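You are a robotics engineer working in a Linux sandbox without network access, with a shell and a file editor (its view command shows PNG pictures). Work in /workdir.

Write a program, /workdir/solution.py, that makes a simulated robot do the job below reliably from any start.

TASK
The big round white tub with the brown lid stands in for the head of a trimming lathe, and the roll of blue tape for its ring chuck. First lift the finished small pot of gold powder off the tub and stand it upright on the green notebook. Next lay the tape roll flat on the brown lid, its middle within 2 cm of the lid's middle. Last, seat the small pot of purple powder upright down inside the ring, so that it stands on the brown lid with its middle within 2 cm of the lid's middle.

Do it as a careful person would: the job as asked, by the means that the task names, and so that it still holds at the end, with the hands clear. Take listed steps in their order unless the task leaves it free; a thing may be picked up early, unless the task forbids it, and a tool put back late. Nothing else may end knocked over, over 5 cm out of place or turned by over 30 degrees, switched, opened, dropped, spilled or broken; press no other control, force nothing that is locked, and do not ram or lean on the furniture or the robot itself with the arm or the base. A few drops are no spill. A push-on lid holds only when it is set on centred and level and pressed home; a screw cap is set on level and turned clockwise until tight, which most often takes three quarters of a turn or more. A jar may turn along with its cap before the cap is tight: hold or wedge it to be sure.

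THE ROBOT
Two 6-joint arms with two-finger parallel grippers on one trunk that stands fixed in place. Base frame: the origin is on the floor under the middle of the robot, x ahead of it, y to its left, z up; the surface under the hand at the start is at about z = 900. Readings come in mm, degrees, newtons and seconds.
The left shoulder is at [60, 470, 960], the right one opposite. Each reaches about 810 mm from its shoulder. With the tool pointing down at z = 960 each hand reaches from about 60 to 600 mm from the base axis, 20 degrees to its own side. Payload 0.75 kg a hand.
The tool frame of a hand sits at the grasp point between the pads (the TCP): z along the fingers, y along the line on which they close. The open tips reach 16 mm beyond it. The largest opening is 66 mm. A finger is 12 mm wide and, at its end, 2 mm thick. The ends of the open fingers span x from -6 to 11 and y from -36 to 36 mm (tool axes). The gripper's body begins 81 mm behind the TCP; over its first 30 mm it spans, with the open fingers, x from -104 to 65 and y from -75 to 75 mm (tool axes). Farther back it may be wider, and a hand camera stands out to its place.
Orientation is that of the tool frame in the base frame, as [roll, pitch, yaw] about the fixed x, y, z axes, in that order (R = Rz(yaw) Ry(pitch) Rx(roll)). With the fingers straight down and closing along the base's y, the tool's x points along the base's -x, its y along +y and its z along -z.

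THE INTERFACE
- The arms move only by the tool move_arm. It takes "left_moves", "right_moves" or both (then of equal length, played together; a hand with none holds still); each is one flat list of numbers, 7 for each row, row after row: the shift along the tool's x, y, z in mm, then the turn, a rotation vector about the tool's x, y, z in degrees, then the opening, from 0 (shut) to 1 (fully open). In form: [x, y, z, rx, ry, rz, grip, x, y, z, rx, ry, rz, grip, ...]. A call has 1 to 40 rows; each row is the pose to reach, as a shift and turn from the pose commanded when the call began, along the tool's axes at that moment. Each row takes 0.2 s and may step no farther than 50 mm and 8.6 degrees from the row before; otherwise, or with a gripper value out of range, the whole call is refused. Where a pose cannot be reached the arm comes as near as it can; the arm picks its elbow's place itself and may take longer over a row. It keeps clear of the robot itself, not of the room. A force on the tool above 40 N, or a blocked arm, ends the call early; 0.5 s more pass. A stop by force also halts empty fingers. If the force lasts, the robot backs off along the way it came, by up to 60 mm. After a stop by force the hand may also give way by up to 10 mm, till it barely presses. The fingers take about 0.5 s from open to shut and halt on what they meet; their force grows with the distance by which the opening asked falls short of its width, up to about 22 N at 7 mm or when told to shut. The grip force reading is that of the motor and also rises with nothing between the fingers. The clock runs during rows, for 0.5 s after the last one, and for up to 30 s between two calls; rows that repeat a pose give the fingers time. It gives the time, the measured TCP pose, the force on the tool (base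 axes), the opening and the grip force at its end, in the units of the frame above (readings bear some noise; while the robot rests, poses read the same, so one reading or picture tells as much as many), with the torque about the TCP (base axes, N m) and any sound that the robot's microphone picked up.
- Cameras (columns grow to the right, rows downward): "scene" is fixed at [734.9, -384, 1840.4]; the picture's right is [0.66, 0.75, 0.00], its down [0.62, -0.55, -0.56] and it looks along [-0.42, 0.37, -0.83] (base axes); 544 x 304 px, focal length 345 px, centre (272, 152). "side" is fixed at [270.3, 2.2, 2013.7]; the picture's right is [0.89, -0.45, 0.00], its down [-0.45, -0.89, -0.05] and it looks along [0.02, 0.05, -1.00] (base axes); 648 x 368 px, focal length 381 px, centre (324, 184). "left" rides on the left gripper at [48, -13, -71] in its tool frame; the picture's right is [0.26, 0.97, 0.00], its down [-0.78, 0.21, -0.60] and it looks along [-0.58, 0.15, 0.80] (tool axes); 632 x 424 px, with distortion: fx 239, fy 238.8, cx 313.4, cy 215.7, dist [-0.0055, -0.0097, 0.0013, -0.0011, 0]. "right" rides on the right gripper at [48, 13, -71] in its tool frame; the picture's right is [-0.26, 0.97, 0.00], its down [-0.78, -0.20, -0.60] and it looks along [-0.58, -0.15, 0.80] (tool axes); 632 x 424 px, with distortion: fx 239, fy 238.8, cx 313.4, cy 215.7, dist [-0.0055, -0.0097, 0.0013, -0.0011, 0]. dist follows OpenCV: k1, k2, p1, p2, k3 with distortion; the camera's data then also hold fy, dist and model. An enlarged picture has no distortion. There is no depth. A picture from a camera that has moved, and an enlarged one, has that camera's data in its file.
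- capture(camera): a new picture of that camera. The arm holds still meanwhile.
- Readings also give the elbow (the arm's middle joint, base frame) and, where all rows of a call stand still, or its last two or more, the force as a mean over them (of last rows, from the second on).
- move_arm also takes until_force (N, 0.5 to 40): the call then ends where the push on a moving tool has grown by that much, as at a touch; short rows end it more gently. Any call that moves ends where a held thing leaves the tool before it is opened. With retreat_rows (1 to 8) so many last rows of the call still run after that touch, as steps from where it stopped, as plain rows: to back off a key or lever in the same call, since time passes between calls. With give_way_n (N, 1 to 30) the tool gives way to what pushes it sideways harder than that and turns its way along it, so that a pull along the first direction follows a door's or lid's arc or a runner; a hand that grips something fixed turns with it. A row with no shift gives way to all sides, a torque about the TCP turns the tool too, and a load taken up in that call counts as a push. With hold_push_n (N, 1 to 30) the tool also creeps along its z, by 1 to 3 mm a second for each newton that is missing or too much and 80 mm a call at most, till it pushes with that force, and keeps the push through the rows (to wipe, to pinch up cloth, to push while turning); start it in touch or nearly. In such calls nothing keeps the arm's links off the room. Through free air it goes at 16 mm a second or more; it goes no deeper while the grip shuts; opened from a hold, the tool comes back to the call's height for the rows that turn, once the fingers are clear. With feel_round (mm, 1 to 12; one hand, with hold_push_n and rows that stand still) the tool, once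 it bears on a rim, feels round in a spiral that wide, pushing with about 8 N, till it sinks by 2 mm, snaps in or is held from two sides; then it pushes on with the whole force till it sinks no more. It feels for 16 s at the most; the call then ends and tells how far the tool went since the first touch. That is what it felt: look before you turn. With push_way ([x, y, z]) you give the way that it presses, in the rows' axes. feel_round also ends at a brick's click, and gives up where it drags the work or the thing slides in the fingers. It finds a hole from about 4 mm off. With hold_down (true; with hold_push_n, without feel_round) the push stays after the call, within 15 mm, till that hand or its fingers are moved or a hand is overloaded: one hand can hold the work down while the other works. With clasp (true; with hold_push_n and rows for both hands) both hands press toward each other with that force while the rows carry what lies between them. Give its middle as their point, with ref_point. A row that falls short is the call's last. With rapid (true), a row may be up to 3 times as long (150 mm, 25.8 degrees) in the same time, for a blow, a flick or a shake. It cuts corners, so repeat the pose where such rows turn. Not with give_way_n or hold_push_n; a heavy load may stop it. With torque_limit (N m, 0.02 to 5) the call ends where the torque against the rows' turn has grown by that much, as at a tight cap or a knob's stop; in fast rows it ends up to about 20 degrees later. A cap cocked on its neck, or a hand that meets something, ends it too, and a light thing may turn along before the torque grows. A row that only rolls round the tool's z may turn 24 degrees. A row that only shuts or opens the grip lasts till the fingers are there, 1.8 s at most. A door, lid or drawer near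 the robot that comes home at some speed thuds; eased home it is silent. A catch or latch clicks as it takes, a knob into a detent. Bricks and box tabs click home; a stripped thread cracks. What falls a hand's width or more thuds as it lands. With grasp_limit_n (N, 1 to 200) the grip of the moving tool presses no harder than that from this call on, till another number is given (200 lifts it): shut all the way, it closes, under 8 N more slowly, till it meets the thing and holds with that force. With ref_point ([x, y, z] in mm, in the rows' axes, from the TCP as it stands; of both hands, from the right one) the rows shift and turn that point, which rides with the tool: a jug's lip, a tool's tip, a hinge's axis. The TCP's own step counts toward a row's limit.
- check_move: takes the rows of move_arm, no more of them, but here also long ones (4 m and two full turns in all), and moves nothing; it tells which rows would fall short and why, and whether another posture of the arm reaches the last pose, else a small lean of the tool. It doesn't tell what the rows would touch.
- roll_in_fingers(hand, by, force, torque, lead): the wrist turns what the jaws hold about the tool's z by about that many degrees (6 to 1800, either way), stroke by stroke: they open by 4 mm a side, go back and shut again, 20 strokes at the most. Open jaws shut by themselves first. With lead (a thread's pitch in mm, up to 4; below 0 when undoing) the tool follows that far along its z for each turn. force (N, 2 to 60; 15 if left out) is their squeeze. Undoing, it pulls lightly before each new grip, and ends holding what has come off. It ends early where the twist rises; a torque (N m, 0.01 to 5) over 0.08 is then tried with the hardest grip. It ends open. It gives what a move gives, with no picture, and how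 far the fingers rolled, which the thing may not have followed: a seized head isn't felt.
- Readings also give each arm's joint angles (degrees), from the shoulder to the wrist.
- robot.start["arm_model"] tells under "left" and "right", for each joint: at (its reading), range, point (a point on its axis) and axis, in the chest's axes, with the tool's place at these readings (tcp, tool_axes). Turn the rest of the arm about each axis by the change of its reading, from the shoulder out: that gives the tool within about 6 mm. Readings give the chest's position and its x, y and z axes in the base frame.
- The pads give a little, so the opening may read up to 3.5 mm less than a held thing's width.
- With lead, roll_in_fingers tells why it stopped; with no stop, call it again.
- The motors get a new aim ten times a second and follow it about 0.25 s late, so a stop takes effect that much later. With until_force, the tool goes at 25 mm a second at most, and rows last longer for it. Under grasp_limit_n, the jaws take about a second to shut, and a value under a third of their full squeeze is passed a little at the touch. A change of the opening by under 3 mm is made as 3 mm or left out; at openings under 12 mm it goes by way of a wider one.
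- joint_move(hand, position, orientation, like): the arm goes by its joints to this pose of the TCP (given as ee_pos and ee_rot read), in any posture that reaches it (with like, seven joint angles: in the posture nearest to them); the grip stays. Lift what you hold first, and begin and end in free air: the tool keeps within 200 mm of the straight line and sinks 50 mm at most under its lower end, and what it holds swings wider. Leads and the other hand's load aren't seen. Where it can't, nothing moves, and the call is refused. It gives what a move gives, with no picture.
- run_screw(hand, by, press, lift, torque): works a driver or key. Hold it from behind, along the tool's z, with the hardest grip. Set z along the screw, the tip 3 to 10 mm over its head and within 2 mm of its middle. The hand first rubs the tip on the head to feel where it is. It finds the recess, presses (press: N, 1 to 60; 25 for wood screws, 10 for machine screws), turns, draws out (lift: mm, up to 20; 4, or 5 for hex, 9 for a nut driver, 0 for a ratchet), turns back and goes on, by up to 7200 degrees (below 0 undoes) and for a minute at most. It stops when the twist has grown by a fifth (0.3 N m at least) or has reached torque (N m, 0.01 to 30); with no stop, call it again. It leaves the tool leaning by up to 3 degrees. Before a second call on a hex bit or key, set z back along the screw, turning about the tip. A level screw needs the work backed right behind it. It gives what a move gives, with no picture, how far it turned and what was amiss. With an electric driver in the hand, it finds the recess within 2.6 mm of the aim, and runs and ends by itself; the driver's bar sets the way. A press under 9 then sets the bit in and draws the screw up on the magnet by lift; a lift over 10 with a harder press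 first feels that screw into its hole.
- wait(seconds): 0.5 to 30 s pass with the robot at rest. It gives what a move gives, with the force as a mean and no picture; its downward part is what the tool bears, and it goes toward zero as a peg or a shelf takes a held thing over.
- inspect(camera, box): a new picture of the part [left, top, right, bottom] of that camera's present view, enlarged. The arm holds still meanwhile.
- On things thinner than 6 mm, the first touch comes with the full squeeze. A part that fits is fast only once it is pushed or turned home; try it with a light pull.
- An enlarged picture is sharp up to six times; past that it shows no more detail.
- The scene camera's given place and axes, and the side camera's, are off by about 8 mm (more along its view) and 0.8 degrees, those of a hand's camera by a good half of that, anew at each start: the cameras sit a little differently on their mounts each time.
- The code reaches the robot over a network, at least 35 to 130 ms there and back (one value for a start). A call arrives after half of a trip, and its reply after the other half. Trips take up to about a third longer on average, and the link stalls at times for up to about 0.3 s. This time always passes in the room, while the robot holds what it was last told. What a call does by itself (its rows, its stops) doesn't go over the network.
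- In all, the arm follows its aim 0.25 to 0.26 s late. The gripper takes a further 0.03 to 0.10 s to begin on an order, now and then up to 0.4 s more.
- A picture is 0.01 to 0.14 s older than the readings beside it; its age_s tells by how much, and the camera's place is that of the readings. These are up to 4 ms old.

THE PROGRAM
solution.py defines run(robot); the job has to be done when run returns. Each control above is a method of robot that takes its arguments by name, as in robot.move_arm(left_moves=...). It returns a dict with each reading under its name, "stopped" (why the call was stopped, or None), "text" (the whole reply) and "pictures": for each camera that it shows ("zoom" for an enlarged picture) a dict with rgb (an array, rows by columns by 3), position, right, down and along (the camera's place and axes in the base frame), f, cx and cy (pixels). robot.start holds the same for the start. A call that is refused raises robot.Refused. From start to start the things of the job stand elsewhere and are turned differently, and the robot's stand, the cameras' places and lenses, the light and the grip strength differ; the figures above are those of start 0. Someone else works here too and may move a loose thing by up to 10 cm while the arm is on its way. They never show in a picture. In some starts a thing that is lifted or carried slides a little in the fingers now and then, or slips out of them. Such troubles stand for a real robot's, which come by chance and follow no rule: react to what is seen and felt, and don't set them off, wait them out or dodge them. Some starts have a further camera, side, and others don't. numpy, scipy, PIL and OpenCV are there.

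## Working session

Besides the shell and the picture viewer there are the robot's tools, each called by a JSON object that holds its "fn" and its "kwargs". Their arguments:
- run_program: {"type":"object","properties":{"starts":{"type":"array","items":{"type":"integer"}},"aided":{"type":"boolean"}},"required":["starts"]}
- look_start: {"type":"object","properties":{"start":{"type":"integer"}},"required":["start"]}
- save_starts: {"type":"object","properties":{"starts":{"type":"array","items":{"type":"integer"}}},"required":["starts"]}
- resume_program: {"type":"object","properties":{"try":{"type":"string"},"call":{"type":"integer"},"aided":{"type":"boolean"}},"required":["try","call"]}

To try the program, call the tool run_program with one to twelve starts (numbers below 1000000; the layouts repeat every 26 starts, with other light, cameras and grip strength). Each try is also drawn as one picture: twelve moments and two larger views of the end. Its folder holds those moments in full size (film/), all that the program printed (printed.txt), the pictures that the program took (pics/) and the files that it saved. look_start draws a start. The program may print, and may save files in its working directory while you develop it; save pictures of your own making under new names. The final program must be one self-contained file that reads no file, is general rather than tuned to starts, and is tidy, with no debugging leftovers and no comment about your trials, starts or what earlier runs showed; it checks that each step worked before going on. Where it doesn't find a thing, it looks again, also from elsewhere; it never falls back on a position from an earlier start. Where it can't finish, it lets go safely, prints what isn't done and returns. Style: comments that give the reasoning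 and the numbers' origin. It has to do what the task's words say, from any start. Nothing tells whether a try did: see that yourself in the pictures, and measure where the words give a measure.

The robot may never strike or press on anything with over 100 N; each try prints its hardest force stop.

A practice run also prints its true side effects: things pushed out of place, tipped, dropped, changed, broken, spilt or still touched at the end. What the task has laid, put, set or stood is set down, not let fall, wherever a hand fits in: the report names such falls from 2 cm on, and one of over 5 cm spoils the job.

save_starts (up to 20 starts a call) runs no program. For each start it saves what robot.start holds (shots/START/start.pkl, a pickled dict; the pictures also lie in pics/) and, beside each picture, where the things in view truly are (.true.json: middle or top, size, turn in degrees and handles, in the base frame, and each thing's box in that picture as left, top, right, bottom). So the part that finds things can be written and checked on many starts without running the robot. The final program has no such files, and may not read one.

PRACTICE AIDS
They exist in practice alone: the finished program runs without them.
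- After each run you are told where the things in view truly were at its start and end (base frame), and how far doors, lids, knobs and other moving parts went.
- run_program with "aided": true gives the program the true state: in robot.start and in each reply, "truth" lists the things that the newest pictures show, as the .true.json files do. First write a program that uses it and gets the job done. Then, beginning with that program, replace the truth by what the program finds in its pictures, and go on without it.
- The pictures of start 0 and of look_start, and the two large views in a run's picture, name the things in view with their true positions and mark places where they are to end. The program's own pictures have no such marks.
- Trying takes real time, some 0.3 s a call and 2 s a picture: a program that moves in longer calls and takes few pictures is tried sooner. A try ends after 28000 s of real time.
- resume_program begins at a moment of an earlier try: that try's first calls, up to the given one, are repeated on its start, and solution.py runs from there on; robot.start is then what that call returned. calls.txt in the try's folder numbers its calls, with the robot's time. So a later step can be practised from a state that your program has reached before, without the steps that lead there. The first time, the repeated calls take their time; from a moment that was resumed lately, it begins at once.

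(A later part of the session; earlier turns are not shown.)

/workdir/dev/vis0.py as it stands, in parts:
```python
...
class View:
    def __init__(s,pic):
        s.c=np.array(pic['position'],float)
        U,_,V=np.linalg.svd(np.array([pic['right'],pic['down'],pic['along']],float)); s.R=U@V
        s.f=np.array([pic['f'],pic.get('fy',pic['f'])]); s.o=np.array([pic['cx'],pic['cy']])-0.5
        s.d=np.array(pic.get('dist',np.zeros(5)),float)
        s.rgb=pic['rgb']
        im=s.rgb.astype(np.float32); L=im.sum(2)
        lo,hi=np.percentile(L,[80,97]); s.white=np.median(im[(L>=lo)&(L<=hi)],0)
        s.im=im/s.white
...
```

```bash
cd /workdir; cat > dev/vision.py <<'E'
import copy
from dataclasses import dataclass, field, replace

import cv2
import numpy as np
from scipy.spatial.transform import Rotation

UP = np.array([0.0, 0.0, 1.0])
TABLE = 900.0                       # height of the bench top, from the task

# Measures of the things. A thing's place is its "foot", the middle of its underside.
KIND = {"tub": "tub", "book": "book", "ring": "ring", "gold": "pot", "purple": "pot"}
HEIGHT = {"tub": 110.0, "book": 13.0, "ring": 25.0, "pot": 43.0}
RADIUS = {"tub": 72.0, "book": 130.0, "ring": 56.0, "pot": 25.5}    # book: half its diagonal
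BOOK_HALF = np.array([77.5, 105.0])
LID_SKIRT = 18.0                    # the brown lid reaches this far down the tub
RING_BORE = 38.0                    # a 3 inch card core ...
RING_CORE = 41.0                    # ... with a 3 mm wall, outside which the roll is blue
POT_CAP = 11.0                      # height of a pot's silver cap
POT_RIM = 25.2                      # where the cap's rounded rim shows as an edge from above

# The part of the bench that the hands can work on: middle and radius.
BENCH_MIDDLE = np.array([380.0, 0.0])
BENCH_RADIUS = 560.0
BENCH_DEPTH = 660.0


def unit(v):
    return v / np.maximum(np.linalg.norm(v, axis=-1, keepdims=True), 1e-9)


def turn(degrees):
    """The matrix of a rotation vector."""
    return Rotation.from_rotvec(np.radians(degrees)).as_matrix()


def turn_of(matrix):
    """The rotation vector of a matrix."""
    return np.degrees(Rotation.from_matrix(matrix).as_rotvec())


def apart(a, b):
    """Distance between two points as seen from above."""
    return float(np.linalg.norm((a - b)[:2]))


def ramp(x, low, high):
    return np.clip((x - low) / (high - low), 0.0, 1.0)


def compass(count):
    """Level unit vectors all round."""
    angle = np.linspace(0.0, 2 * np.pi, count, endpoint=False)
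    return np.stack([np.cos(angle), np.sin(angle), 0 * angle], axis=1)


@dataclass
class Thing:
    name: str
    foot: np.ndarray
    axes: np.ndarray = field(default_factory=lambda: np.eye(3))
    held: bool = False

    @property
    def kind(self):
        return KIND[self.name]

    @property
    def top(self):
        return self.foot + HEIGHT[self.kind] * self.axes[:, 2]

    def place(self, points):
        """Points of the thing, from its own frame to the base frame."""
        return self.foot + points @ self.axes.T

    def margin(self, point):
        """How far a point lies within the thing's outline, seen from above."""
        if self.kind == "book":
            return float(np.min(BOOK_HALF - np.abs((point - self.foot) @ self.axes)[:2]))
        return RADIUS[self.kind] - apart(point, self.foot)

    def outline(self, eye):
        """Points on the edges that show from `eye`, and the way outward at each (own frame)."""
        height = HEIGHT[self.kind]
        if self.kind == "book":
            out = np.repeat(compass(4), 24, axis=0)
            along = np.tile(np.linspace(-0.88, 0.88, 24), 4)[:, None] * np.cross(UP, out)
            return (out + along) * [*BOOK_HALF, 0] + height * UP, out
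        out = compass(96)
        if self.kind == "pot":
            return POT_RIM * out + height * UP, out
        # Where the coloured wall faces the eye, the colour ends at the wall's lower edge.
        facing = out @ ((eye - self.foot) @ self.axes) > RADIUS[self.kind]
        wall = LID_SKIRT if self.kind == "tub" else height
        points = RADIUS[self.kind] * out + (height - wall * facing)[:, None] * UP
        if self.kind == "ring":
            return np.vstack([points, RING_CORE * out[::2] + height * UP]), np.vstack([out, -out[::2]])
        return points, out


class View:
    """A picture, split by colour, with the camera that took it."""

    def __init__(self, picture):
        self.eye = np.array(picture["position"], float)
        self.axes = Rotation.from_matrix(
            np.array([picture["right"], picture["down"], picture["along"]], float).T).as_matrix()
        self.focal = np.array([picture["f"], picture.get("fy", picture["f"])])
        self.centre = np.array([picture["cx"], picture["cy"]]) - 0.5    # pixel middles are whole numbers
        self.dist = np.array(picture.get("dist", np.zeros(5)), float)
        # Corrections to the camera's pose are a tilt about this point and a change of height;
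        # `doubt` is their covariance. A fixed camera is good to 0.8 degrees and 8 mm or more.
        self.pivot = self.eye
        self.doubt = np.diag([1.0, 1.0, 14.0]) ** 2

        # The white bench is the brightest colourless surface; dividing by it removes the
        # camera's brightness and colour cast.
        raw = np.asarray(picture["rgb"], np.float32)
        total = raw.sum(axis=2)
        plain = np.ptp(raw, axis=2) < 0.08 * total + 1
        bright = plain & (total >= 0.7 * np.percentile(total[plain], 98))
        self.rgb = cv2.GaussianBlur(raw / np.maximum(np.median(raw[bright], axis=0), 1), (0, 0), 0.8)
        r, g, b = cv2.split(self.rgb)
        self.light = self.rgb.max(axis=2)
        # Differences of channels stay linear across a blurred edge, so they locate it ...
        self.contrast = {"tub": r - b, "ring": b - r, "book": 1.5 * g - 0.75 * (r + b)}
        # ... and shares of the total do not change in shade, so they tell what a pixel shows.
        # Each ramp lies at a quarter to a half of the colour's own value, which allows for
        # glare. The 0.2 keeps the grain of dark pixels from looking coloured.
        r, g, b = cv2.split(self.rgb / (self.rgb.sum(axis=2, keepdims=True) + 0.2))
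        self.colour = {"tub": ramp(np.minimum(r - g, g - b), 0.015, 0.04),
                       "ring": ramp(np.minimum((b - g) / 2, g - r + 0.01), 0.02, 0.045),
                       "book": ramp(g - np.maximum(r, b), 0.03, 0.06),
                       "purple": ramp(np.minimum(r - g, (b - g) / 2), 0.012, 0.03)}
        spread = np.maximum(np.maximum(r, g), b) - np.minimum(np.minimum(r, g), b)
        self.bare = ramp(self.light, 0.45, 0.6) * (1 - ramp(spread, 0.035, 0.06))
        self.open = np.ones_like(self.light)        # 0 where a held thing blocks the view

    def project(self, points):
        """Pixels of base-frame points; what is behind or far beside the lens falls outside."""
        local = (points - self.eye) @ self.axes
        depth = np.maximum(local[..., 2], 1e-3)
        x, y = np.clip(local[..., 0] / depth, -9, 9), np.clip(local[..., 1] / depth, -9, 9)
        k1, k2, p1, p2, k3 = self.dist
        r2 = np.minimum(x * x + y * y, 3.5)         # the picture's corners lie at about 3
        gain = 1 + r2 * (k1 + r2 * (k2 + r2 * k3))
        return self.centre + self.focal * np.stack(
            [x * gain + 2 * p1 * x * y + p2 * (r2 + 2 * x * x),
             y * gain + p1 * (r2 + 2 * y * y) + 2 * p2 * x * y], axis=-1)

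    def normals(self, points, tangents, outward):
        """Pixels of points on an edge, and the edge's outward normals in the picture."""
        pixels = self.project(points)
        across = unit(self.project(points + tangents) - pixels)[:, ::-1] * [1, -1]
        sign = np.sum((self.project(points + outward) - pixels) * across, axis=1, keepdims=True)
        return pixels, np.where(sign < 0, -across, across)

    def corrected(self, change):
        """The same picture, its camera tilted about x and y and raised by `change`."""
        view, tilt = copy.copy(self), turn([change[0], change[1], 0.0])
        view.pivot = self.pivot + change[2] * UP
        view.eye = view.pivot + tilt @ (self.eye - self.pivot)
        view.axes = tilt @ self.axes
        return view

    def silhouette(self, thing, radius, low, high):
        """Mask of a cylinder about the thing's axis."""
        rim = radius * compass(32)
        pixels = self.project(thing.place(np.vstack([rim + low * UP, rim + high * UP])))
        mask = np.zeros_like(self.light)
        cv2.fillConvexPoly(mask, cv2.convexHull(np.round(pixels).astype(np.int32)), 1.0)
        return mask

    def plan(self, middle, half, step):
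        """A level square grid about `middle` (rows along y), and its pixels."""
        ticks = step * np.arange(-int(half / step), int(half / step) + 1)
        grid = middle + np.stack([*np.meshgrid(ticks, ticks), np.zeros((len(ticks),) * 2)], axis=-1)
        return grid, self.project(grid)


def sample(image, pixels, outside=0.0):
    """The image's values at an array (rows, columns, 2) of pixels."""
    return cv2.remap(image, pixels.astype(np.float32), None, cv2.INTER_LINEAR,
                     borderMode=cv2.BORDER_CONSTANT, borderValue=(outside,) * 4)


def steepest(image, pixels, normals, reach, either_way=False):
    """Along each normal, the place within `reach` pixels where the image falls most over two
    pixels, and that fall. Of like edges the nearer one wins."""
    ticks = np.arange(-reach - 1, reach + 1.01, 0.25)
    profile = sample(image, pixels[:, None] + ticks[:, None] * normals[:, None], np.nan)
    fall = np.nan_to_num(profile[:, :-8] - profile[:, 8:])
    if either_way:
        fall = np.sqrt(np.mean(fall ** 2, axis=2))
    ticks = ticks[4:-4]
    best = np.argmax(fall * (1 - 0.3 * (ticks / reach) ** 2), axis=1)
    within = (best > 0) & (best < len(ticks) - 1)
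    return pixels + ticks[best, None] * normals, fall[np.arange(len(best)), best] * within


@dataclass
class Trace:
    """Edges found for a thing: points of its outline, the pixels that show them, normals."""
    thing: Thing
    points: np.ndarray
    pixels: np.ndarray
    normals: np.ndarray
    share: float            # part of the outline that was found, less the part that is belied


def trace(view, thing, reach):
    points, out = thing.outline(view.eye)
    out = out @ thing.axes.T
    pixels, normals = view.normals(thing.place(points), np.cross(thing.axes[:, 2], out), out)
    if thing.kind == "pot":
        # The mirror-like cap may be lighter or darker than what is behind it.
        edges, fall = steepest(view.rgb, pixels, normals, reach, either_way=True)
        good, belied = fall > 0.012, 0.0
    else:
        edges, fall = steepest(view.contrast[thing.kind], pixels, normals, reach)
        inner, outer = (edges - 2.5 * normals)[None], (edges + 2.5 * normals)[None]
        colour = view.colour[thing.kind]
        good = (fall > 0.04) & (sample(colour, inner)[0] > 0.4)
        if not thing.held:
            good &= sample(view.open, outer)[0] > 0.5
        belied = np.mean((sample(view.bare * view.open, (pixels - (reach + 1) * normals)[None])[0] > 0.7)
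                         | (sample(colour * view.open, (pixels + (reach + 2) * normals)[None])[0] > 0.7))
    # An edge against something black may be a finger's edge, not the thing's.
    good &= sample(view.light, (edges + 3 * normals)[None])[0] > 0.25
    return Trace(thing, points[good], edges[good], normals[good], good.mean() - belied)


def freedom(thing):
    """How far a fit may shift (mm) and turn (degrees) a thing. A standing thing's height and
    level are given by what it stands on; a held one's are not."""
    if thing.held:
        tilt = 10.0 if thing.kind == "ring" else 0.01
        return np.array([30, 30, 30, tilt, tilt, 0.01])
    return np.array([60, 60, 0.5, 0.01, 0.01, 20.0 if thing.kind == "book" else 0.01])


def adjust(view, traces, change, scale=1.0):
    """Fit the camera's tilt and height and the things' places to traced edges (Gauss-Newton).

    The things' sizes and the heights they stand at are known, so their apparent sizes and shapes
    tell how the camera really hangs. Starts from the camera correction `change`; misses well
    over `scale` pixels count little. Returns the correction, its covariance and the things.
    """
    size = 3 + 6 * len(traces)
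    prior = np.diag(np.concatenate([np.zeros(3)] + [freedom(t.thing) ** -2.0 for t in traces]))
    prior[:3, :3] = np.linalg.inv(view.doubt)
    x = np.concatenate([change, np.zeros(size - 3)])

    def things():
        return [replace(t.thing, foot=t.thing.foot + d[:3], axes=turn(d[3:]) @ t.thing.axes)
                for t, d in zip(traces, x[3:].reshape(-1, 6))]

    for step in range(8):
        camera = view.corrected(x[:3])
        normal, right = prior.copy(), -prior @ x
        for k, (t, thing) in enumerate(zip(traces, things())):
            points = thing.place(t.points)
            across = np.sum(camera.project(points + 0.1 * np.eye(4, 3)[:, None]) * t.normals, axis=2)
            miss = across[3] - np.sum(t.pixels * t.normals, axis=1)
            slope = (across[:3] - across[3]).T / 0.1
            rows = np.zeros((len(points), size))
            rows[:, :2] = -np.radians(np.cross(points - camera.pivot, slope))[:, :2]
            rows[:, 2] = -slope[:, 2]
            rows[:, 3 + 6 * k:9 + 6 * k] = np.hstack([slope, np.radians(np.cross(points - thing.foot, slope))])
            # Neighbouring edge points err alike, so each counts as if good to 1.5 pixels only;
            # those of a cap, whose rim shows as several close lines, to 4.
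            weight = np.full(len(points), (4.0 if thing.kind == "pot" else 1.5) ** -2)
            weight /= 1 + (miss / (scale * max(1.0, 8.0 / 2 ** step))) ** 2
            normal += rows.T @ (weight[:, None] * rows)
            right -= rows.T @ (weight * miss)
        x = x + np.linalg.solve(normal, right)
    return x[:3], np.linalg.inv(normal)[:3, :3], things()


def refine(view, thing, change):
    """Pull a rough guess onto the picture's edges. Returns the last trace, and how many standard
    deviations the camera had to give way for it."""
    pixel = np.linalg.norm(thing.top - view.eye) / view.focal[0]        # mm that a pixel spans there
    reaches = (3.0, 2.0) if thing.kind == "pot" else (max(4.0, 9 / pixel), max(3.0, 4 / pixel), 2.5)
    for reach in reaches:
        found = trace(view.corrected(change), thing, reach)
        change, _, (thing,) = adjust(view, [found], change, reach / 3)
    return trace(view.corrected(change), thing, 1.5), float(np.sqrt(change @ np.linalg.solve(view.doubt, change)))


def peaks(score, grid, count, gap):
    """The best few places in a map of scores, at least `gap` mm apart, as indices."""
    score, found = score.copy(), []
    for _ in range(count):
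        best = np.unravel_index(np.argmax(score), score.shape)
        if score[best] <= 0:
            break
        found.append(best)
        score[np.linalg.norm(grid - grid[best], axis=2) < gap] = 0
    return found


def correlate(image, kernel):
    return cv2.filter2D(image, -1, kernel.astype(np.float32), borderType=cv2.BORDER_CONSTANT)


def guess_by_colour(view, name, middle, radius):
    """Likely places of the tub, the ring or the book, with their foot within `radius` of `middle`:
    the picture is laid flat at the height of the thing's top and matched with its shape."""
    step, size = 3.0, RADIUS[name] + 25
    grid, pixels = view.plan(middle + HEIGHT[name] * UP, radius + size, step)
    colour = sample(view.colour[name] * view.open, pixels)
    evidence = colour - 0.7 * sample(view.bare * view.open, pixels)     # black and hidden parts count 0
    offsets = view.plan(np.zeros(3), size, step)[0]
    if name == "book":
        yaws = [turn([0, 0, yaw]) for yaw in range(0, 180, 10)]
        depths = [np.min(BOOK_HALF - np.abs(offsets @ yaw)[..., :2], axis=2) for yaw in yaws]
    else:
        yaws, depths = [np.eye(3)], [RADIUS[name] - np.linalg.norm(offsets, axis=2)]
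    scores = []
    for depth in depths:
        # Only the outer 16 mm count for round things: the ring's wall, or what it leaves of the lid.
        body = (depth > 0) & ((depth < 16) | (name == "book"))
        beside = (depth < -8) & (depth > -24)
        if name == "ring":
            beside |= depth > 24
        scores.append(correlate(evidence, body / body.sum()) - correlate(colour, beside / beside.sum()))
    score = (np.max(scores, axis=0) - 0.08) * (np.linalg.norm((grid - middle)[..., :2], axis=2) <= radius)
    return [(Thing(name, grid[at] - HEIGHT[name] * UP, yaws[np.argmax([s[at] for s in scores])]), 0.0, 0.0)
            for at in peaks(score * (grid[..., 0] < BENCH_DEPTH), grid, 3, 25.0)]


def guess_by_rim(view, name, middle, radius, rise):
    """Likely places of a pot. Its silver cap can be as light as the bench, so what is matched is
    the direction of even faint edges, which all round a cap point to its middle. The cap may lie
    up to `rise` mm higher or lower than thought; returns (pot, rise found, roundness)."""
    top = middle + HEIGHT["pot"] * UP
    drop = view.eye[2] - top[2]
    if drop < 30:
        return []
    step = max(np.linalg.norm(top - view.eye) / view.focal[0], 0.55, radius / 250)
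    grid, pixels = view.plan(top, radius + 1.4 * POT_RIM, step)
    flat = cv2.GaussianBlur(sample(view.rgb, pixels, np.nan), (0, 0), 0.7)
    gx, gy = (np.nan_to_num(cv2.Sobel(flat, -1, *order, scale=1 / 8)) for order in ((1, 0), (0, 1)))
    # Doubling the angle makes light-to-dark and dark-to-light alike. Edges saturate from a
    # slope of about 0.6 % of white a pixel, just above the grain.
    strength = np.mean(gx * gx + gy * gy, axis=2) + 0.006 ** 2
    cos2, sin2 = np.mean(gx * gx - gy * gy, axis=2) / strength, np.mean(2 * gx * gy, axis=2) / strength
    offsets = view.plan(np.zeros(3), 1.4 * POT_RIM, step)[0]
    reach, angle = np.linalg.norm(offsets, axis=2), 2 * np.arctan2(offsets[..., 1], offsets[..., 0])
    spread = np.clip(rise / drop, 0.0, 0.25)
    scales = 1 + np.linspace(-spread, spread, 2 * int(np.ceil(spread * POT_RIM / step)) + 1)
    scores = []
    for scale in scales:
        ring = np.exp(-0.5 * ((reach - scale * POT_RIM) / (0.8 * step)) ** 2)
        ring /= ring.sum()
        scores.append(correlate(cos2, ring * np.cos(angle)) + correlate(sin2, ring * np.sin(angle)))
    score = (np.max(scores, axis=0) - 0.2) * (np.linalg.norm((grid - middle)[..., :2], axis=2) <= radius)
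    found = []
    for at in peaks(score * (grid[..., 0] < BENCH_DEPTH), grid, 4, 15.0):
        # A cap that looks too large is nearer along the same line of sight.
        cap = view.eye + (grid[at] - view.eye) / scales[np.argmax([s[at] for s in scores])]
        found.append((Thing(name, np.array([*cap[:2], middle[2]])), cap[2] - top[2], score[at] + 0.2))
    return found


def purple_area(view, pot):
    """Square mm of purple that show where this pot's glass should be."""
    glass = view.silhouette(pot, RADIUS["pot"] + 2, 0.0, HEIGHT["pot"] - POT_CAP)
    return float(np.sum(glass * view.colour["purple"]) * (np.linalg.norm(pot.foot - view.eye) / view.focal[0]) ** 2)


def search(view, name, middle, radius, held=False):
    """Candidates for a thing with its foot level with `middle` and within `radius` of it,
    the best first, as (merit, trace)."""
    if KIND[name] == "pot":
        rise = 14.0 if held else 3.0 + 2.5 * np.sqrt(view.doubt[2, 2]) + np.radians(
            2 * np.sqrt(view.doubt[0, 0] + view.doubt[1, 1])) * apart(middle, view.pivot)
        guesses = guess_by_rim(view, name, middle, radius, rise)
    else:
        guesses = guess_by_colour(view, name, middle, radius)
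    found = []
    for thing, rise, roundness in guesses:
        if held:
            thing, rise = replace(thing, foot=thing.foot + rise * UP, held=True), 0.0
        result, strain = refine(view, thing, np.array([0.0, 0.0, -rise]))
        merit = roundness if thing.kind == "pot" else result.share
        DEBUG(view, name, result, strain, merit)
        if strain < 4.0 and merit > (0.4 if thing.kind == "pot" else 0.2):
            found.append((merit, result))
    return sorted(found, key=lambda entry: -entry[0])


def DEBUG(*a): pass
E
cat > dev/t_fixed.py <<'E'
import pickle,json,sys,time;sys.path.insert(0,'dev')
import vision as V
from vision import *
np.set_printoptions(precision=1,suppress=True,linewidth=200)
def truth(T):
    o={}
    for t in T:
        n={'notebook':'book','masking tape':'ring','shea butter tub':'tub'}.get(t['name'])
        if t['name']=='small mica jar': n='gold' if t['centre'][2]>1000 else 'purple'
        if n: o[n]=np.array([*t['centre'][:2],t['foot_top_z'][0]])
    return o
if __name__=='__main__':
  S={}
  for i in range(40):
    s=pickle.load(open(f'shots/{i}/start.pkl','rb'))
    T=truth(json.load(open(f'shots/{i}/pics/000_scene.true.json'))['things'])
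    for cam in ('scene','side'):
        v=View(s['pictures'][cam])
        for n in ('tub','ring','book'):
            C=[]; V.DEBUG=lambda view,name,r,st,m:C.append((m,st,apart(r.thing.foot,T[n])))
            t0=time.time(); search(v,n,np.array([380,0,900.]),560); 
            g=max([c for c in C if c[2]<40],default=(-9,0,0)); b=max([c for c in C if c[2]>=40],default=(-9,0,0))
            S.setdefault((cam,n),[]).append((*g,b[0],time.time()-t0))
            if g[0]<0.5 or b[0]>0.1: print(i,cam,n,np.round(g,2).tolist(),np.round(b,2).tolist())
  np.set_printoptions(precision=2)
  for k,a in S.items(): print(k,'median',np.median(a,0),'max',np.max(a,0))
E
python3 dev/t_fixed.py
```

```text
4 scene tub [-9, 0, 0] [0.85, 1.75, 47.45]
6 scene tub [-9, 0, 0] [0.75, 1.23, 44.01]
7 scene tub [-9, 0, 0] [0.79, 1.39, 58.59]
7 scene book [-9, 0, 0] [0.76, 0.74, 48.9]
10 side book [0.54, 1.3, 39.09] [0.25, 0.15, 51.59]
11 scene book [0.98, 1.78, 38.26] [0.98, 1.86, 40.07]
12 side tub [1.0, 2.15, 34.01] [0.15, 0.03, 428.75]
13 scene tub [-9, 0, 0] [1.0, 1.64, 46.02]
14 scene tub [-9, 0, 0] [0.74, 0.9, 79.3]
15 scene book [-9, 0, 0] [1.0, 2.45, 43.63]
16 scene tub [-9, 0, 0] [1.0, 1.91, 42.68]
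17 scene tub [-9, 0, 0] [1.0, 0.78, 45.3]
18 scene tub [-9, 0, 0] [1.0, 1.7, 42.45]
18 scene book [1.0, 2.13, 39.01] [0.7, 2.58, 46.54]
19 scene tub [-9, 0, 0] [0.73, 1.5, 59.34]
19 side book [1.0, 1.79, 36.01] [0.5, 1.76, 44.15]
21 scene tub [-9, 0, 0] [0.75, 1.45, 46.1]
21 side book [-9, 0, 0] [1.0, 1.83, 42.26]
22 scene book [-9, 0, 0] [0.49, 1.05, 42.37]
24 scene tub [-9, 0, 0] [1.0, 1.46, 50.44]
24 scene book [-9, 0, 0] [0.62, 1.62, 51.19]
24 side tub [0.95, 0.54, 13.93] [0.16, 0.06, 420.73]
25 scene tub [-9, 0, 0] [0.76, 1.9, 58.01]
27 scene tub [-9, 0, 0] [0.76, 1.64, 48.35]
28 scene tub [-9, 0, 0] [0.94, 1.01, 43.14]
29 scene tub [-9, 0, 0] [0.9, 0.64, 56.34]
29 side book [0.3, 0.46, 6.06] [-9, 0, 0]
31 scene tub [-9, 0, 0] [0.74, 1.8, 91.56]
31 scene ring [-9, 0, 0] [0.55, 0.79, 40.78]
32 scene book [0.86, 1.18, 3.72] [0.81, 1.35, 56.3]
33 scene tub [-9, 0, 0] [0.84, 1.67, 43.94]
34 scene tub [-9, 0, 0] [0.82, 0.38, 41.44]
34 side tub [1.0, 1.01, 7.75] [0.11, 0.04, 402.53]
36 scene tub [-9, 0, 0] [0.75, 2.02, 50.84]
38 scene tub [-9, 0, 0] [1.0, 1.9, 51.77]
('scene', 'tub') median [-4.12  0.29  2.94  0.35  0.11] max [ 1.    2.61 39.13  1.    0.15]
('scene', 'ring') median [ 1.    0.58 16.33 -0.18  0.1 ] max [ 1.    1.64 32.75  0.55  0.14]
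('scene', 'book') median [ 0.98  1.28 19.01 -0.09  1.17] max [ 1.    2.14 39.38  1.    1.47]
('side', 'tub') median [ 1.    1.18 10.41 -9.    0.09] max [ 1.    2.15 35.64  0.16  0.15]
('side', 'ring') median [ 0.99  0.56  9.7  -0.32  0.1 ] max [ 1.    1.52 29.33  0.05  0.14]
('side', 'book') median [ 1.    1.34 19.11 -9.    1.16] max [ 1.    2.86 39.18  1.    1.46]
```

```bash
cd /workdir; cat > dev/shape.py <<'E'
import pickle,json,sys,glob;sys.path.insert(0,'dev')
import vision as V
from vision import *
from t_fixed import truth
np.set_printoptions(precision=2,suppress=True,linewidth=200)
from scipy.optimize import least_squares
# fixed cameras: camera pose free (6), things at truth, shared shape measures free
data=[]
for i in range(40):
    s=pickle.load(open(f'shots/{i}/start.pkl','rb'))
    TT=json.load(open(f'shots/{i}/pics/000_scene.true.json'))['things'];T=truth(TT)
    yaw=[t['yaw'] for t in TT if t['name']=='notebook'][0]
    for cam in ('scene','side'):
        v=View(s['pictures'][cam]); tr=[]
        for n in ('tub','ring','book'):
            c=search(v,n,T[n],45)
            if c and c[0][0]>0.5:
                r=c[0][1]; ch,_,(th,)=adjust(v,[r],np.zeros(3)); r=trace(v.corrected(ch),th,3)
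                P=r.points
                if n=='book':
                    ax=turn([0,0,yaw]); 
                    if ax[:,0]@th.axes[:,0]<0: P=P*[-1,-1,1]
                else: ax=np.eye(3)
                tr.append((n,T[n],ax,P,r.pixels,r.normals))
        if len(tr)==3:
            v.rgb=v.colour=v.contrast=v.bare=v.light=v.open=None; data.append((v,tr))
print(len(data))
def res(k,m,c):
    v,tr=data[k]; w=copy.copy(v); w.eye=v.eye+c[:3]; w.axes=turn(c[3:])@v.axes; o=[]
    for n,foot,ax,P,e,nn in tr:
        P=P.copy()
        if n=='tub':
            low=P[:,2]<105; P[:,:2]*=np.where(low,m[1],m[0])[:,None]/72; P[low,2]=110-m[2]
        if n=='ring':
            inn=np.hypot(P[:,0],P[:,1])<50; P[inn,:2]*=m[3]/41; P[~inn,:2]*=m[4]/56
        if n=='book':
            P[P[:,0]>77.4,0]=m[5]; P[P[:,0]<-77.4,0]=-m[6]; P[abs(P[:,1])>104.9,1]*=m[7]/105
        o.append(((w.project(foot+P@ax.T)-e)*nn).sum(1))
    return np.concatenate(o+[c[:3]/8*2,c[3:]/.6*2])
from scipy.sparse import lil_matrix
m=np.array([72,72,18,41,56,77.5,77.5,105.]); L=[len(res(k,m,np.zeros(6))) for k in range(len(data))]; o=np.r_[0,np.cumsum(L)]
S=lil_matrix((o[-1],8+6*len(data)));S[:,:8]=1
for k in range(len(data)): S[o[k]:o[k+1],8+6*k:14+6*k]=1
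r=least_squares(lambda x:np.concatenate([res(k,x[:8],x[8+6*k:14+6*k]) for k in range(len(data))]),np.r_[m,np.zeros(6*len(data))],jac_sparsity=S,loss='soft_l1',f_scale=.5,x_scale='jac',max_nfev=60)
print(r.x[:8],np.median(abs(r.fun)),r.x[8:].reshape(-1,6).std(0))
E
python3 dev/shape.py; python3 - <<'E'
import cv2,numpy as np
a=cv2.imread('/workdir/runs/003_start0/pics/003_right.png')[:200,230:560][::-1,::-1]
b=cv2.imread('/workdir/runs/003_start0/pics/009_right.png')[30:230,160:490][::-1,::-1]
cv2.imwrite('/tmp/m.png',cv2.resize(np.hstack([a,b]),None,fx=2.2,fy=2.2,interpolation=cv2.INTER_CUBIC))
E
```

```text
77
[ 70.85  70.74  10.33  41.65  55.01  77.35  71.42 104.7 ] 0.18089557111272803 [5.13 4.74 6.41 0.39 0.36 0.4 ]
```

View /tmp/m.png

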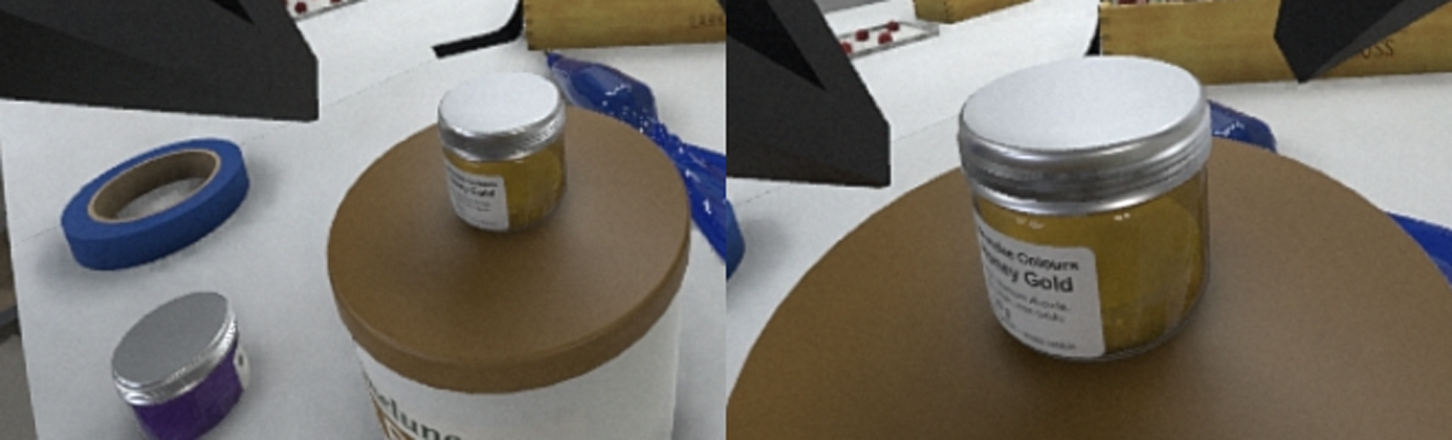

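```bash
cd /workdir; ls; ls dev runs; cat solution.py
```

```text
dev
mont.py
pics
runs
shots
solution.py
start0
summ.py
dev:
col.py
fing.py
fing2.py
fing3.py
jl.py
jl2.py
kin.py
lm.py
m.py
shape.py
t_fixed.py
truecam.py
vis0.py
vision.py

runs:
003_start0
004_start0
import numpy as np, pickle
from scipy.spatial.transform import Rotation as Rot
SH={'left':np.array([60,470,960.]),'right':np.array([60,-470,960.])}
SG={'left':1,'right':-1}
Z=np.array([0,0,1.])
LOG=[]
def rmat(rpy): return Rot.from_euler('xyz',rpy,degrees=True).as_matrix()
def tool(az,lean,roll=180):
    return Rot.from_euler('ZY',[az,-lean],degrees=True).as_matrix()@np.diag([-1,1,-1.])@Rot.from_euler('z',roll,degrees=True).as_matrix()
class Arm:
    def __init__(s,robot,h):
        s.r=robot; s.h=h; s.last=robot.start; s.cp,s.cR=s.pose(); s.g=1; s.off=20*SG[h]
    def pose(s): return np.array(s.last[s.h+'_ee_pos']),rmat(s.last[s.h+'_ee_rot'])
    def az(s,p): d=p-SH[s.h]; return np.degrees(np.arctan2(d[1],d[0]))
    def R(s,p,lean): return tool(s.az(p)+s.off,lean)
    def play(s,poses,tag='',hold=1,step=25,**kw):
        rows=[];p0,R0=s.cp,s.cR
        for p,R in poses:
            w=Rot.from_matrix(R0.T@R).as_rotvec()
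            n=int(max(1,np.ceil(np.linalg.norm(p-p0)/step),np.ceil(np.degrees(np.linalg.norm(w))/7)))
            rows+=[(p0+(p-p0)*k/n,R0@Rot.from_rotvec(w*k/n).as_matrix()) for k in range(1,n+1)]
            p0,R0=p,R
        rows+=[rows[-1]]*hold
        for i in range(0,len(rows),20):
            ch=rows[i:i+20]
            fl=[float(v) for p,R in ch for v in [*(s.cR.T@(p-s.cp)),*Rot.from_matrix(s.cR.T@R).as_rotvec(degrees=True),s.g]]
            s.last=s.r.move_arm(**{s.h+'_moves':fl},**kw)
            s.cp,s.cR=ch[-1]
            p1,R1=s.pose()
            LOG.append(dict(kind='move',tag=tag,h=s.h,cp=s.cp,cR=s.cR,reply={k:v for k,v in s.last.items() if k!='pictures'}))
            if s.last['stopped']: print('STOP',s.last['text'][:400]); s.cp,s.cR=p1,R1; break
    def go(s,p,R,tag='',n=5,tol=1.0,**kw):
        p=np.array(p,float)
        p1,R1=s.pose()
        s.play([(p+(s.cp-p1)*(np.linalg.norm(p-p1)<40)+Z*4*(np.linalg.norm(p-p1)>=40),R)],tag,**kw)
        k=0
        for k in range(n):
            p1,R1=s.pose()
            if np.linalg.norm(p-p1)<tol: break
            s.play([(s.cp+p-p1,R)],tag+'+',hold=0)
        p1,R1=s.pose()
        print(s.h,tag,np.round(p,1),k,'err',np.round(p1-p,1),'lag',np.round(p1-s.cp,1),'F',s.last[s.h+'_wrist_force'],'q',s.last[s.h+'_joint angles'],s.last[s.h+'_opening'],s.last['clock'])
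    def grip(s,g,**kw):
        s.g=g; s.play([(s.cp,s.cR)],'grip',hold=2,**kw); print('grip',g,s.last[s.h+'_opening'],s.last[s.h+'_grip_force'])
    def snap(s,tag):
        r=s.r.capture(camera=s.h)
        LOG.append(dict(kind='pic',tag=tag,h=s.h,pic=r['pictures'][s.h],truth=r.get('truth'),reply={k:v for k,v in s.last.items() if k!='pictures'}))
        return r
    def ready(s):
        p=SH[s.h]+[260,-SG[s.h]*110,190]
        a=s.az(p)+s.off
        s.play([(p,tool(a,25,0))]+[(p,tool(a,25+5*k,SG[s.h]*ROLL*60*k)) for k in (1,2,3)],'ready')
        print(s.last[s.h+'_joint angles'])
ROLL=1
def find(T,name,top=None):
    c=[np.array(t['centre']) for t in T if t['name']==name]
    if top is not None: c=sorted(c,key=lambda v:v[2])[::-1 if top else 1]
    return c[0]
def lean_for(a,p):
    for l in range(32,60):
        if np.linalg.norm(p-a.R(p,l)[:,2]*200-SH[a.h])<584: return l
def run(robot):
    try: job(robot)
    finally: pickle.dump(dict(log=LOG,start=robot.start),open('log.pkl','wb'))
def job(robot):
    T=robot.start['truth']
    L,Rr=Arm(robot,'left'),Arm(robot,'right')
    L.ready(); Rr.ready()
    tub=find(T,'shea butter tub');nb=find(T,'notebook');tape=find(T,'masking tape');pur=find(T,'jar lid',False);gold=find(T,'jar lid',True)
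    a=Rr; l=lean_for(a,gold+Z*20); R=a.R(gold,l); g=gold-R[:,2]*3; print('lean',l)
    for d in (130,80,40,0):
        a.go(g-R[:,2]*d,R,f'gold{d}'); a.snap(f'gold{d}')
    a.grip(0); a.snap('goldheld')
    a.go(g+Z*20,R,'lift',n=1); a.snap('goldlift')
    q=np.array([nb[0],nb[1],913+37.]);R=a.R(q,l);q=q-R[:,2]*3
    a.go(q+Z*120,R,'nb120',n=0); a.snap('nb120')
    for d in (30,10,5,0,-3):
        a.go(q+Z*d,R,f'nb{d}',n=3 if d>0 else 0); a.snap(f'nb{d}')
    a.grip(1); a.snap('goldfree')
    a.go(q-R[:,2]*80+Z*20,R,'back',n=0); a.snap('goldback')
    p=SH[a.h]+[260,0,190]; a.go(p,a.R(p,40),'home',n=0)
    a=L; top=np.array([tub[0],tub[1],1024.]); l=lean_for(a,top+Z*20); print('lean',l)
    R=a.R(tape,l); side=R[:,1]*np.sign(R[:,1]@(tape-tub)); sg=np.sign(side@R[:,1])
    g=np.array([tape[0],tape[1],919.])+side*47
    a.go(g-R[:,2]*60+Z*130,R,'tapehi',n=0); a.snap('tapehi')
    a.g=0.7
    for d in (90,45,0):
        a.go(g+Z*d,R,f'tape{d}'); a.snap(f'tape{d}')
    a.grip(0); a.snap('tapeheld')
    a.go(g+Z*140,R,'lift',n=0); a.snap('tapelift')
    R=a.R(top,l); q=np.array([tub[0],tub[1],1029.])+sg*R[:,1]*47
    for d in (25,10,5,0,-3):
        a.go(q+Z*d,R,f'lid{d}',n=3 if d>0 else 0); a.snap(f'lid{d}')
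    a.grip(0.5); a.snap('tapefree')
    a.go(q+Z*30,R,'up',n=0)
    a.g=1
    a.go(q+Z*50-R[:,2]*70,R,'back',n=0); a.snap('tapeback')
    top=np.array([tub[0],tub[1],1047.]); l=lean_for(a,top+Z*40); print('lean',l)
    R=a.R(pur,l); g=pur-R[:,2]*3
    a.go(g-R[:,2]*60+Z*130,R,'purhi',n=0); a.snap('purhi')
    for d in (130,80,40,0):
        a.go(g-R[:,2]*d,R,f'pur{d}'); a.snap(f'pur{d}')
    a.grip(0); a.snap('purheld')
    a.go(g+Z*155,R,'lift',n=0); a.snap('purlift')
    R=a.R(top,l); q=top-R[:,2]*3
    for d in (40,20,10,5,0,-3):
        a.go(q+Z*d,R,f'ring{d}',n=3 if d>0 else 0); a.snap(f'ring{d}')
    a.grip(0.92); a.snap('purfree')
    a.go(q+Z*20-R[:,2]*70,R,'back',n=0); a.snap('purback')
    p=SH[a.h]+[260,0,190]; a.go(p,a.R(p,40),'home',n=0)
```

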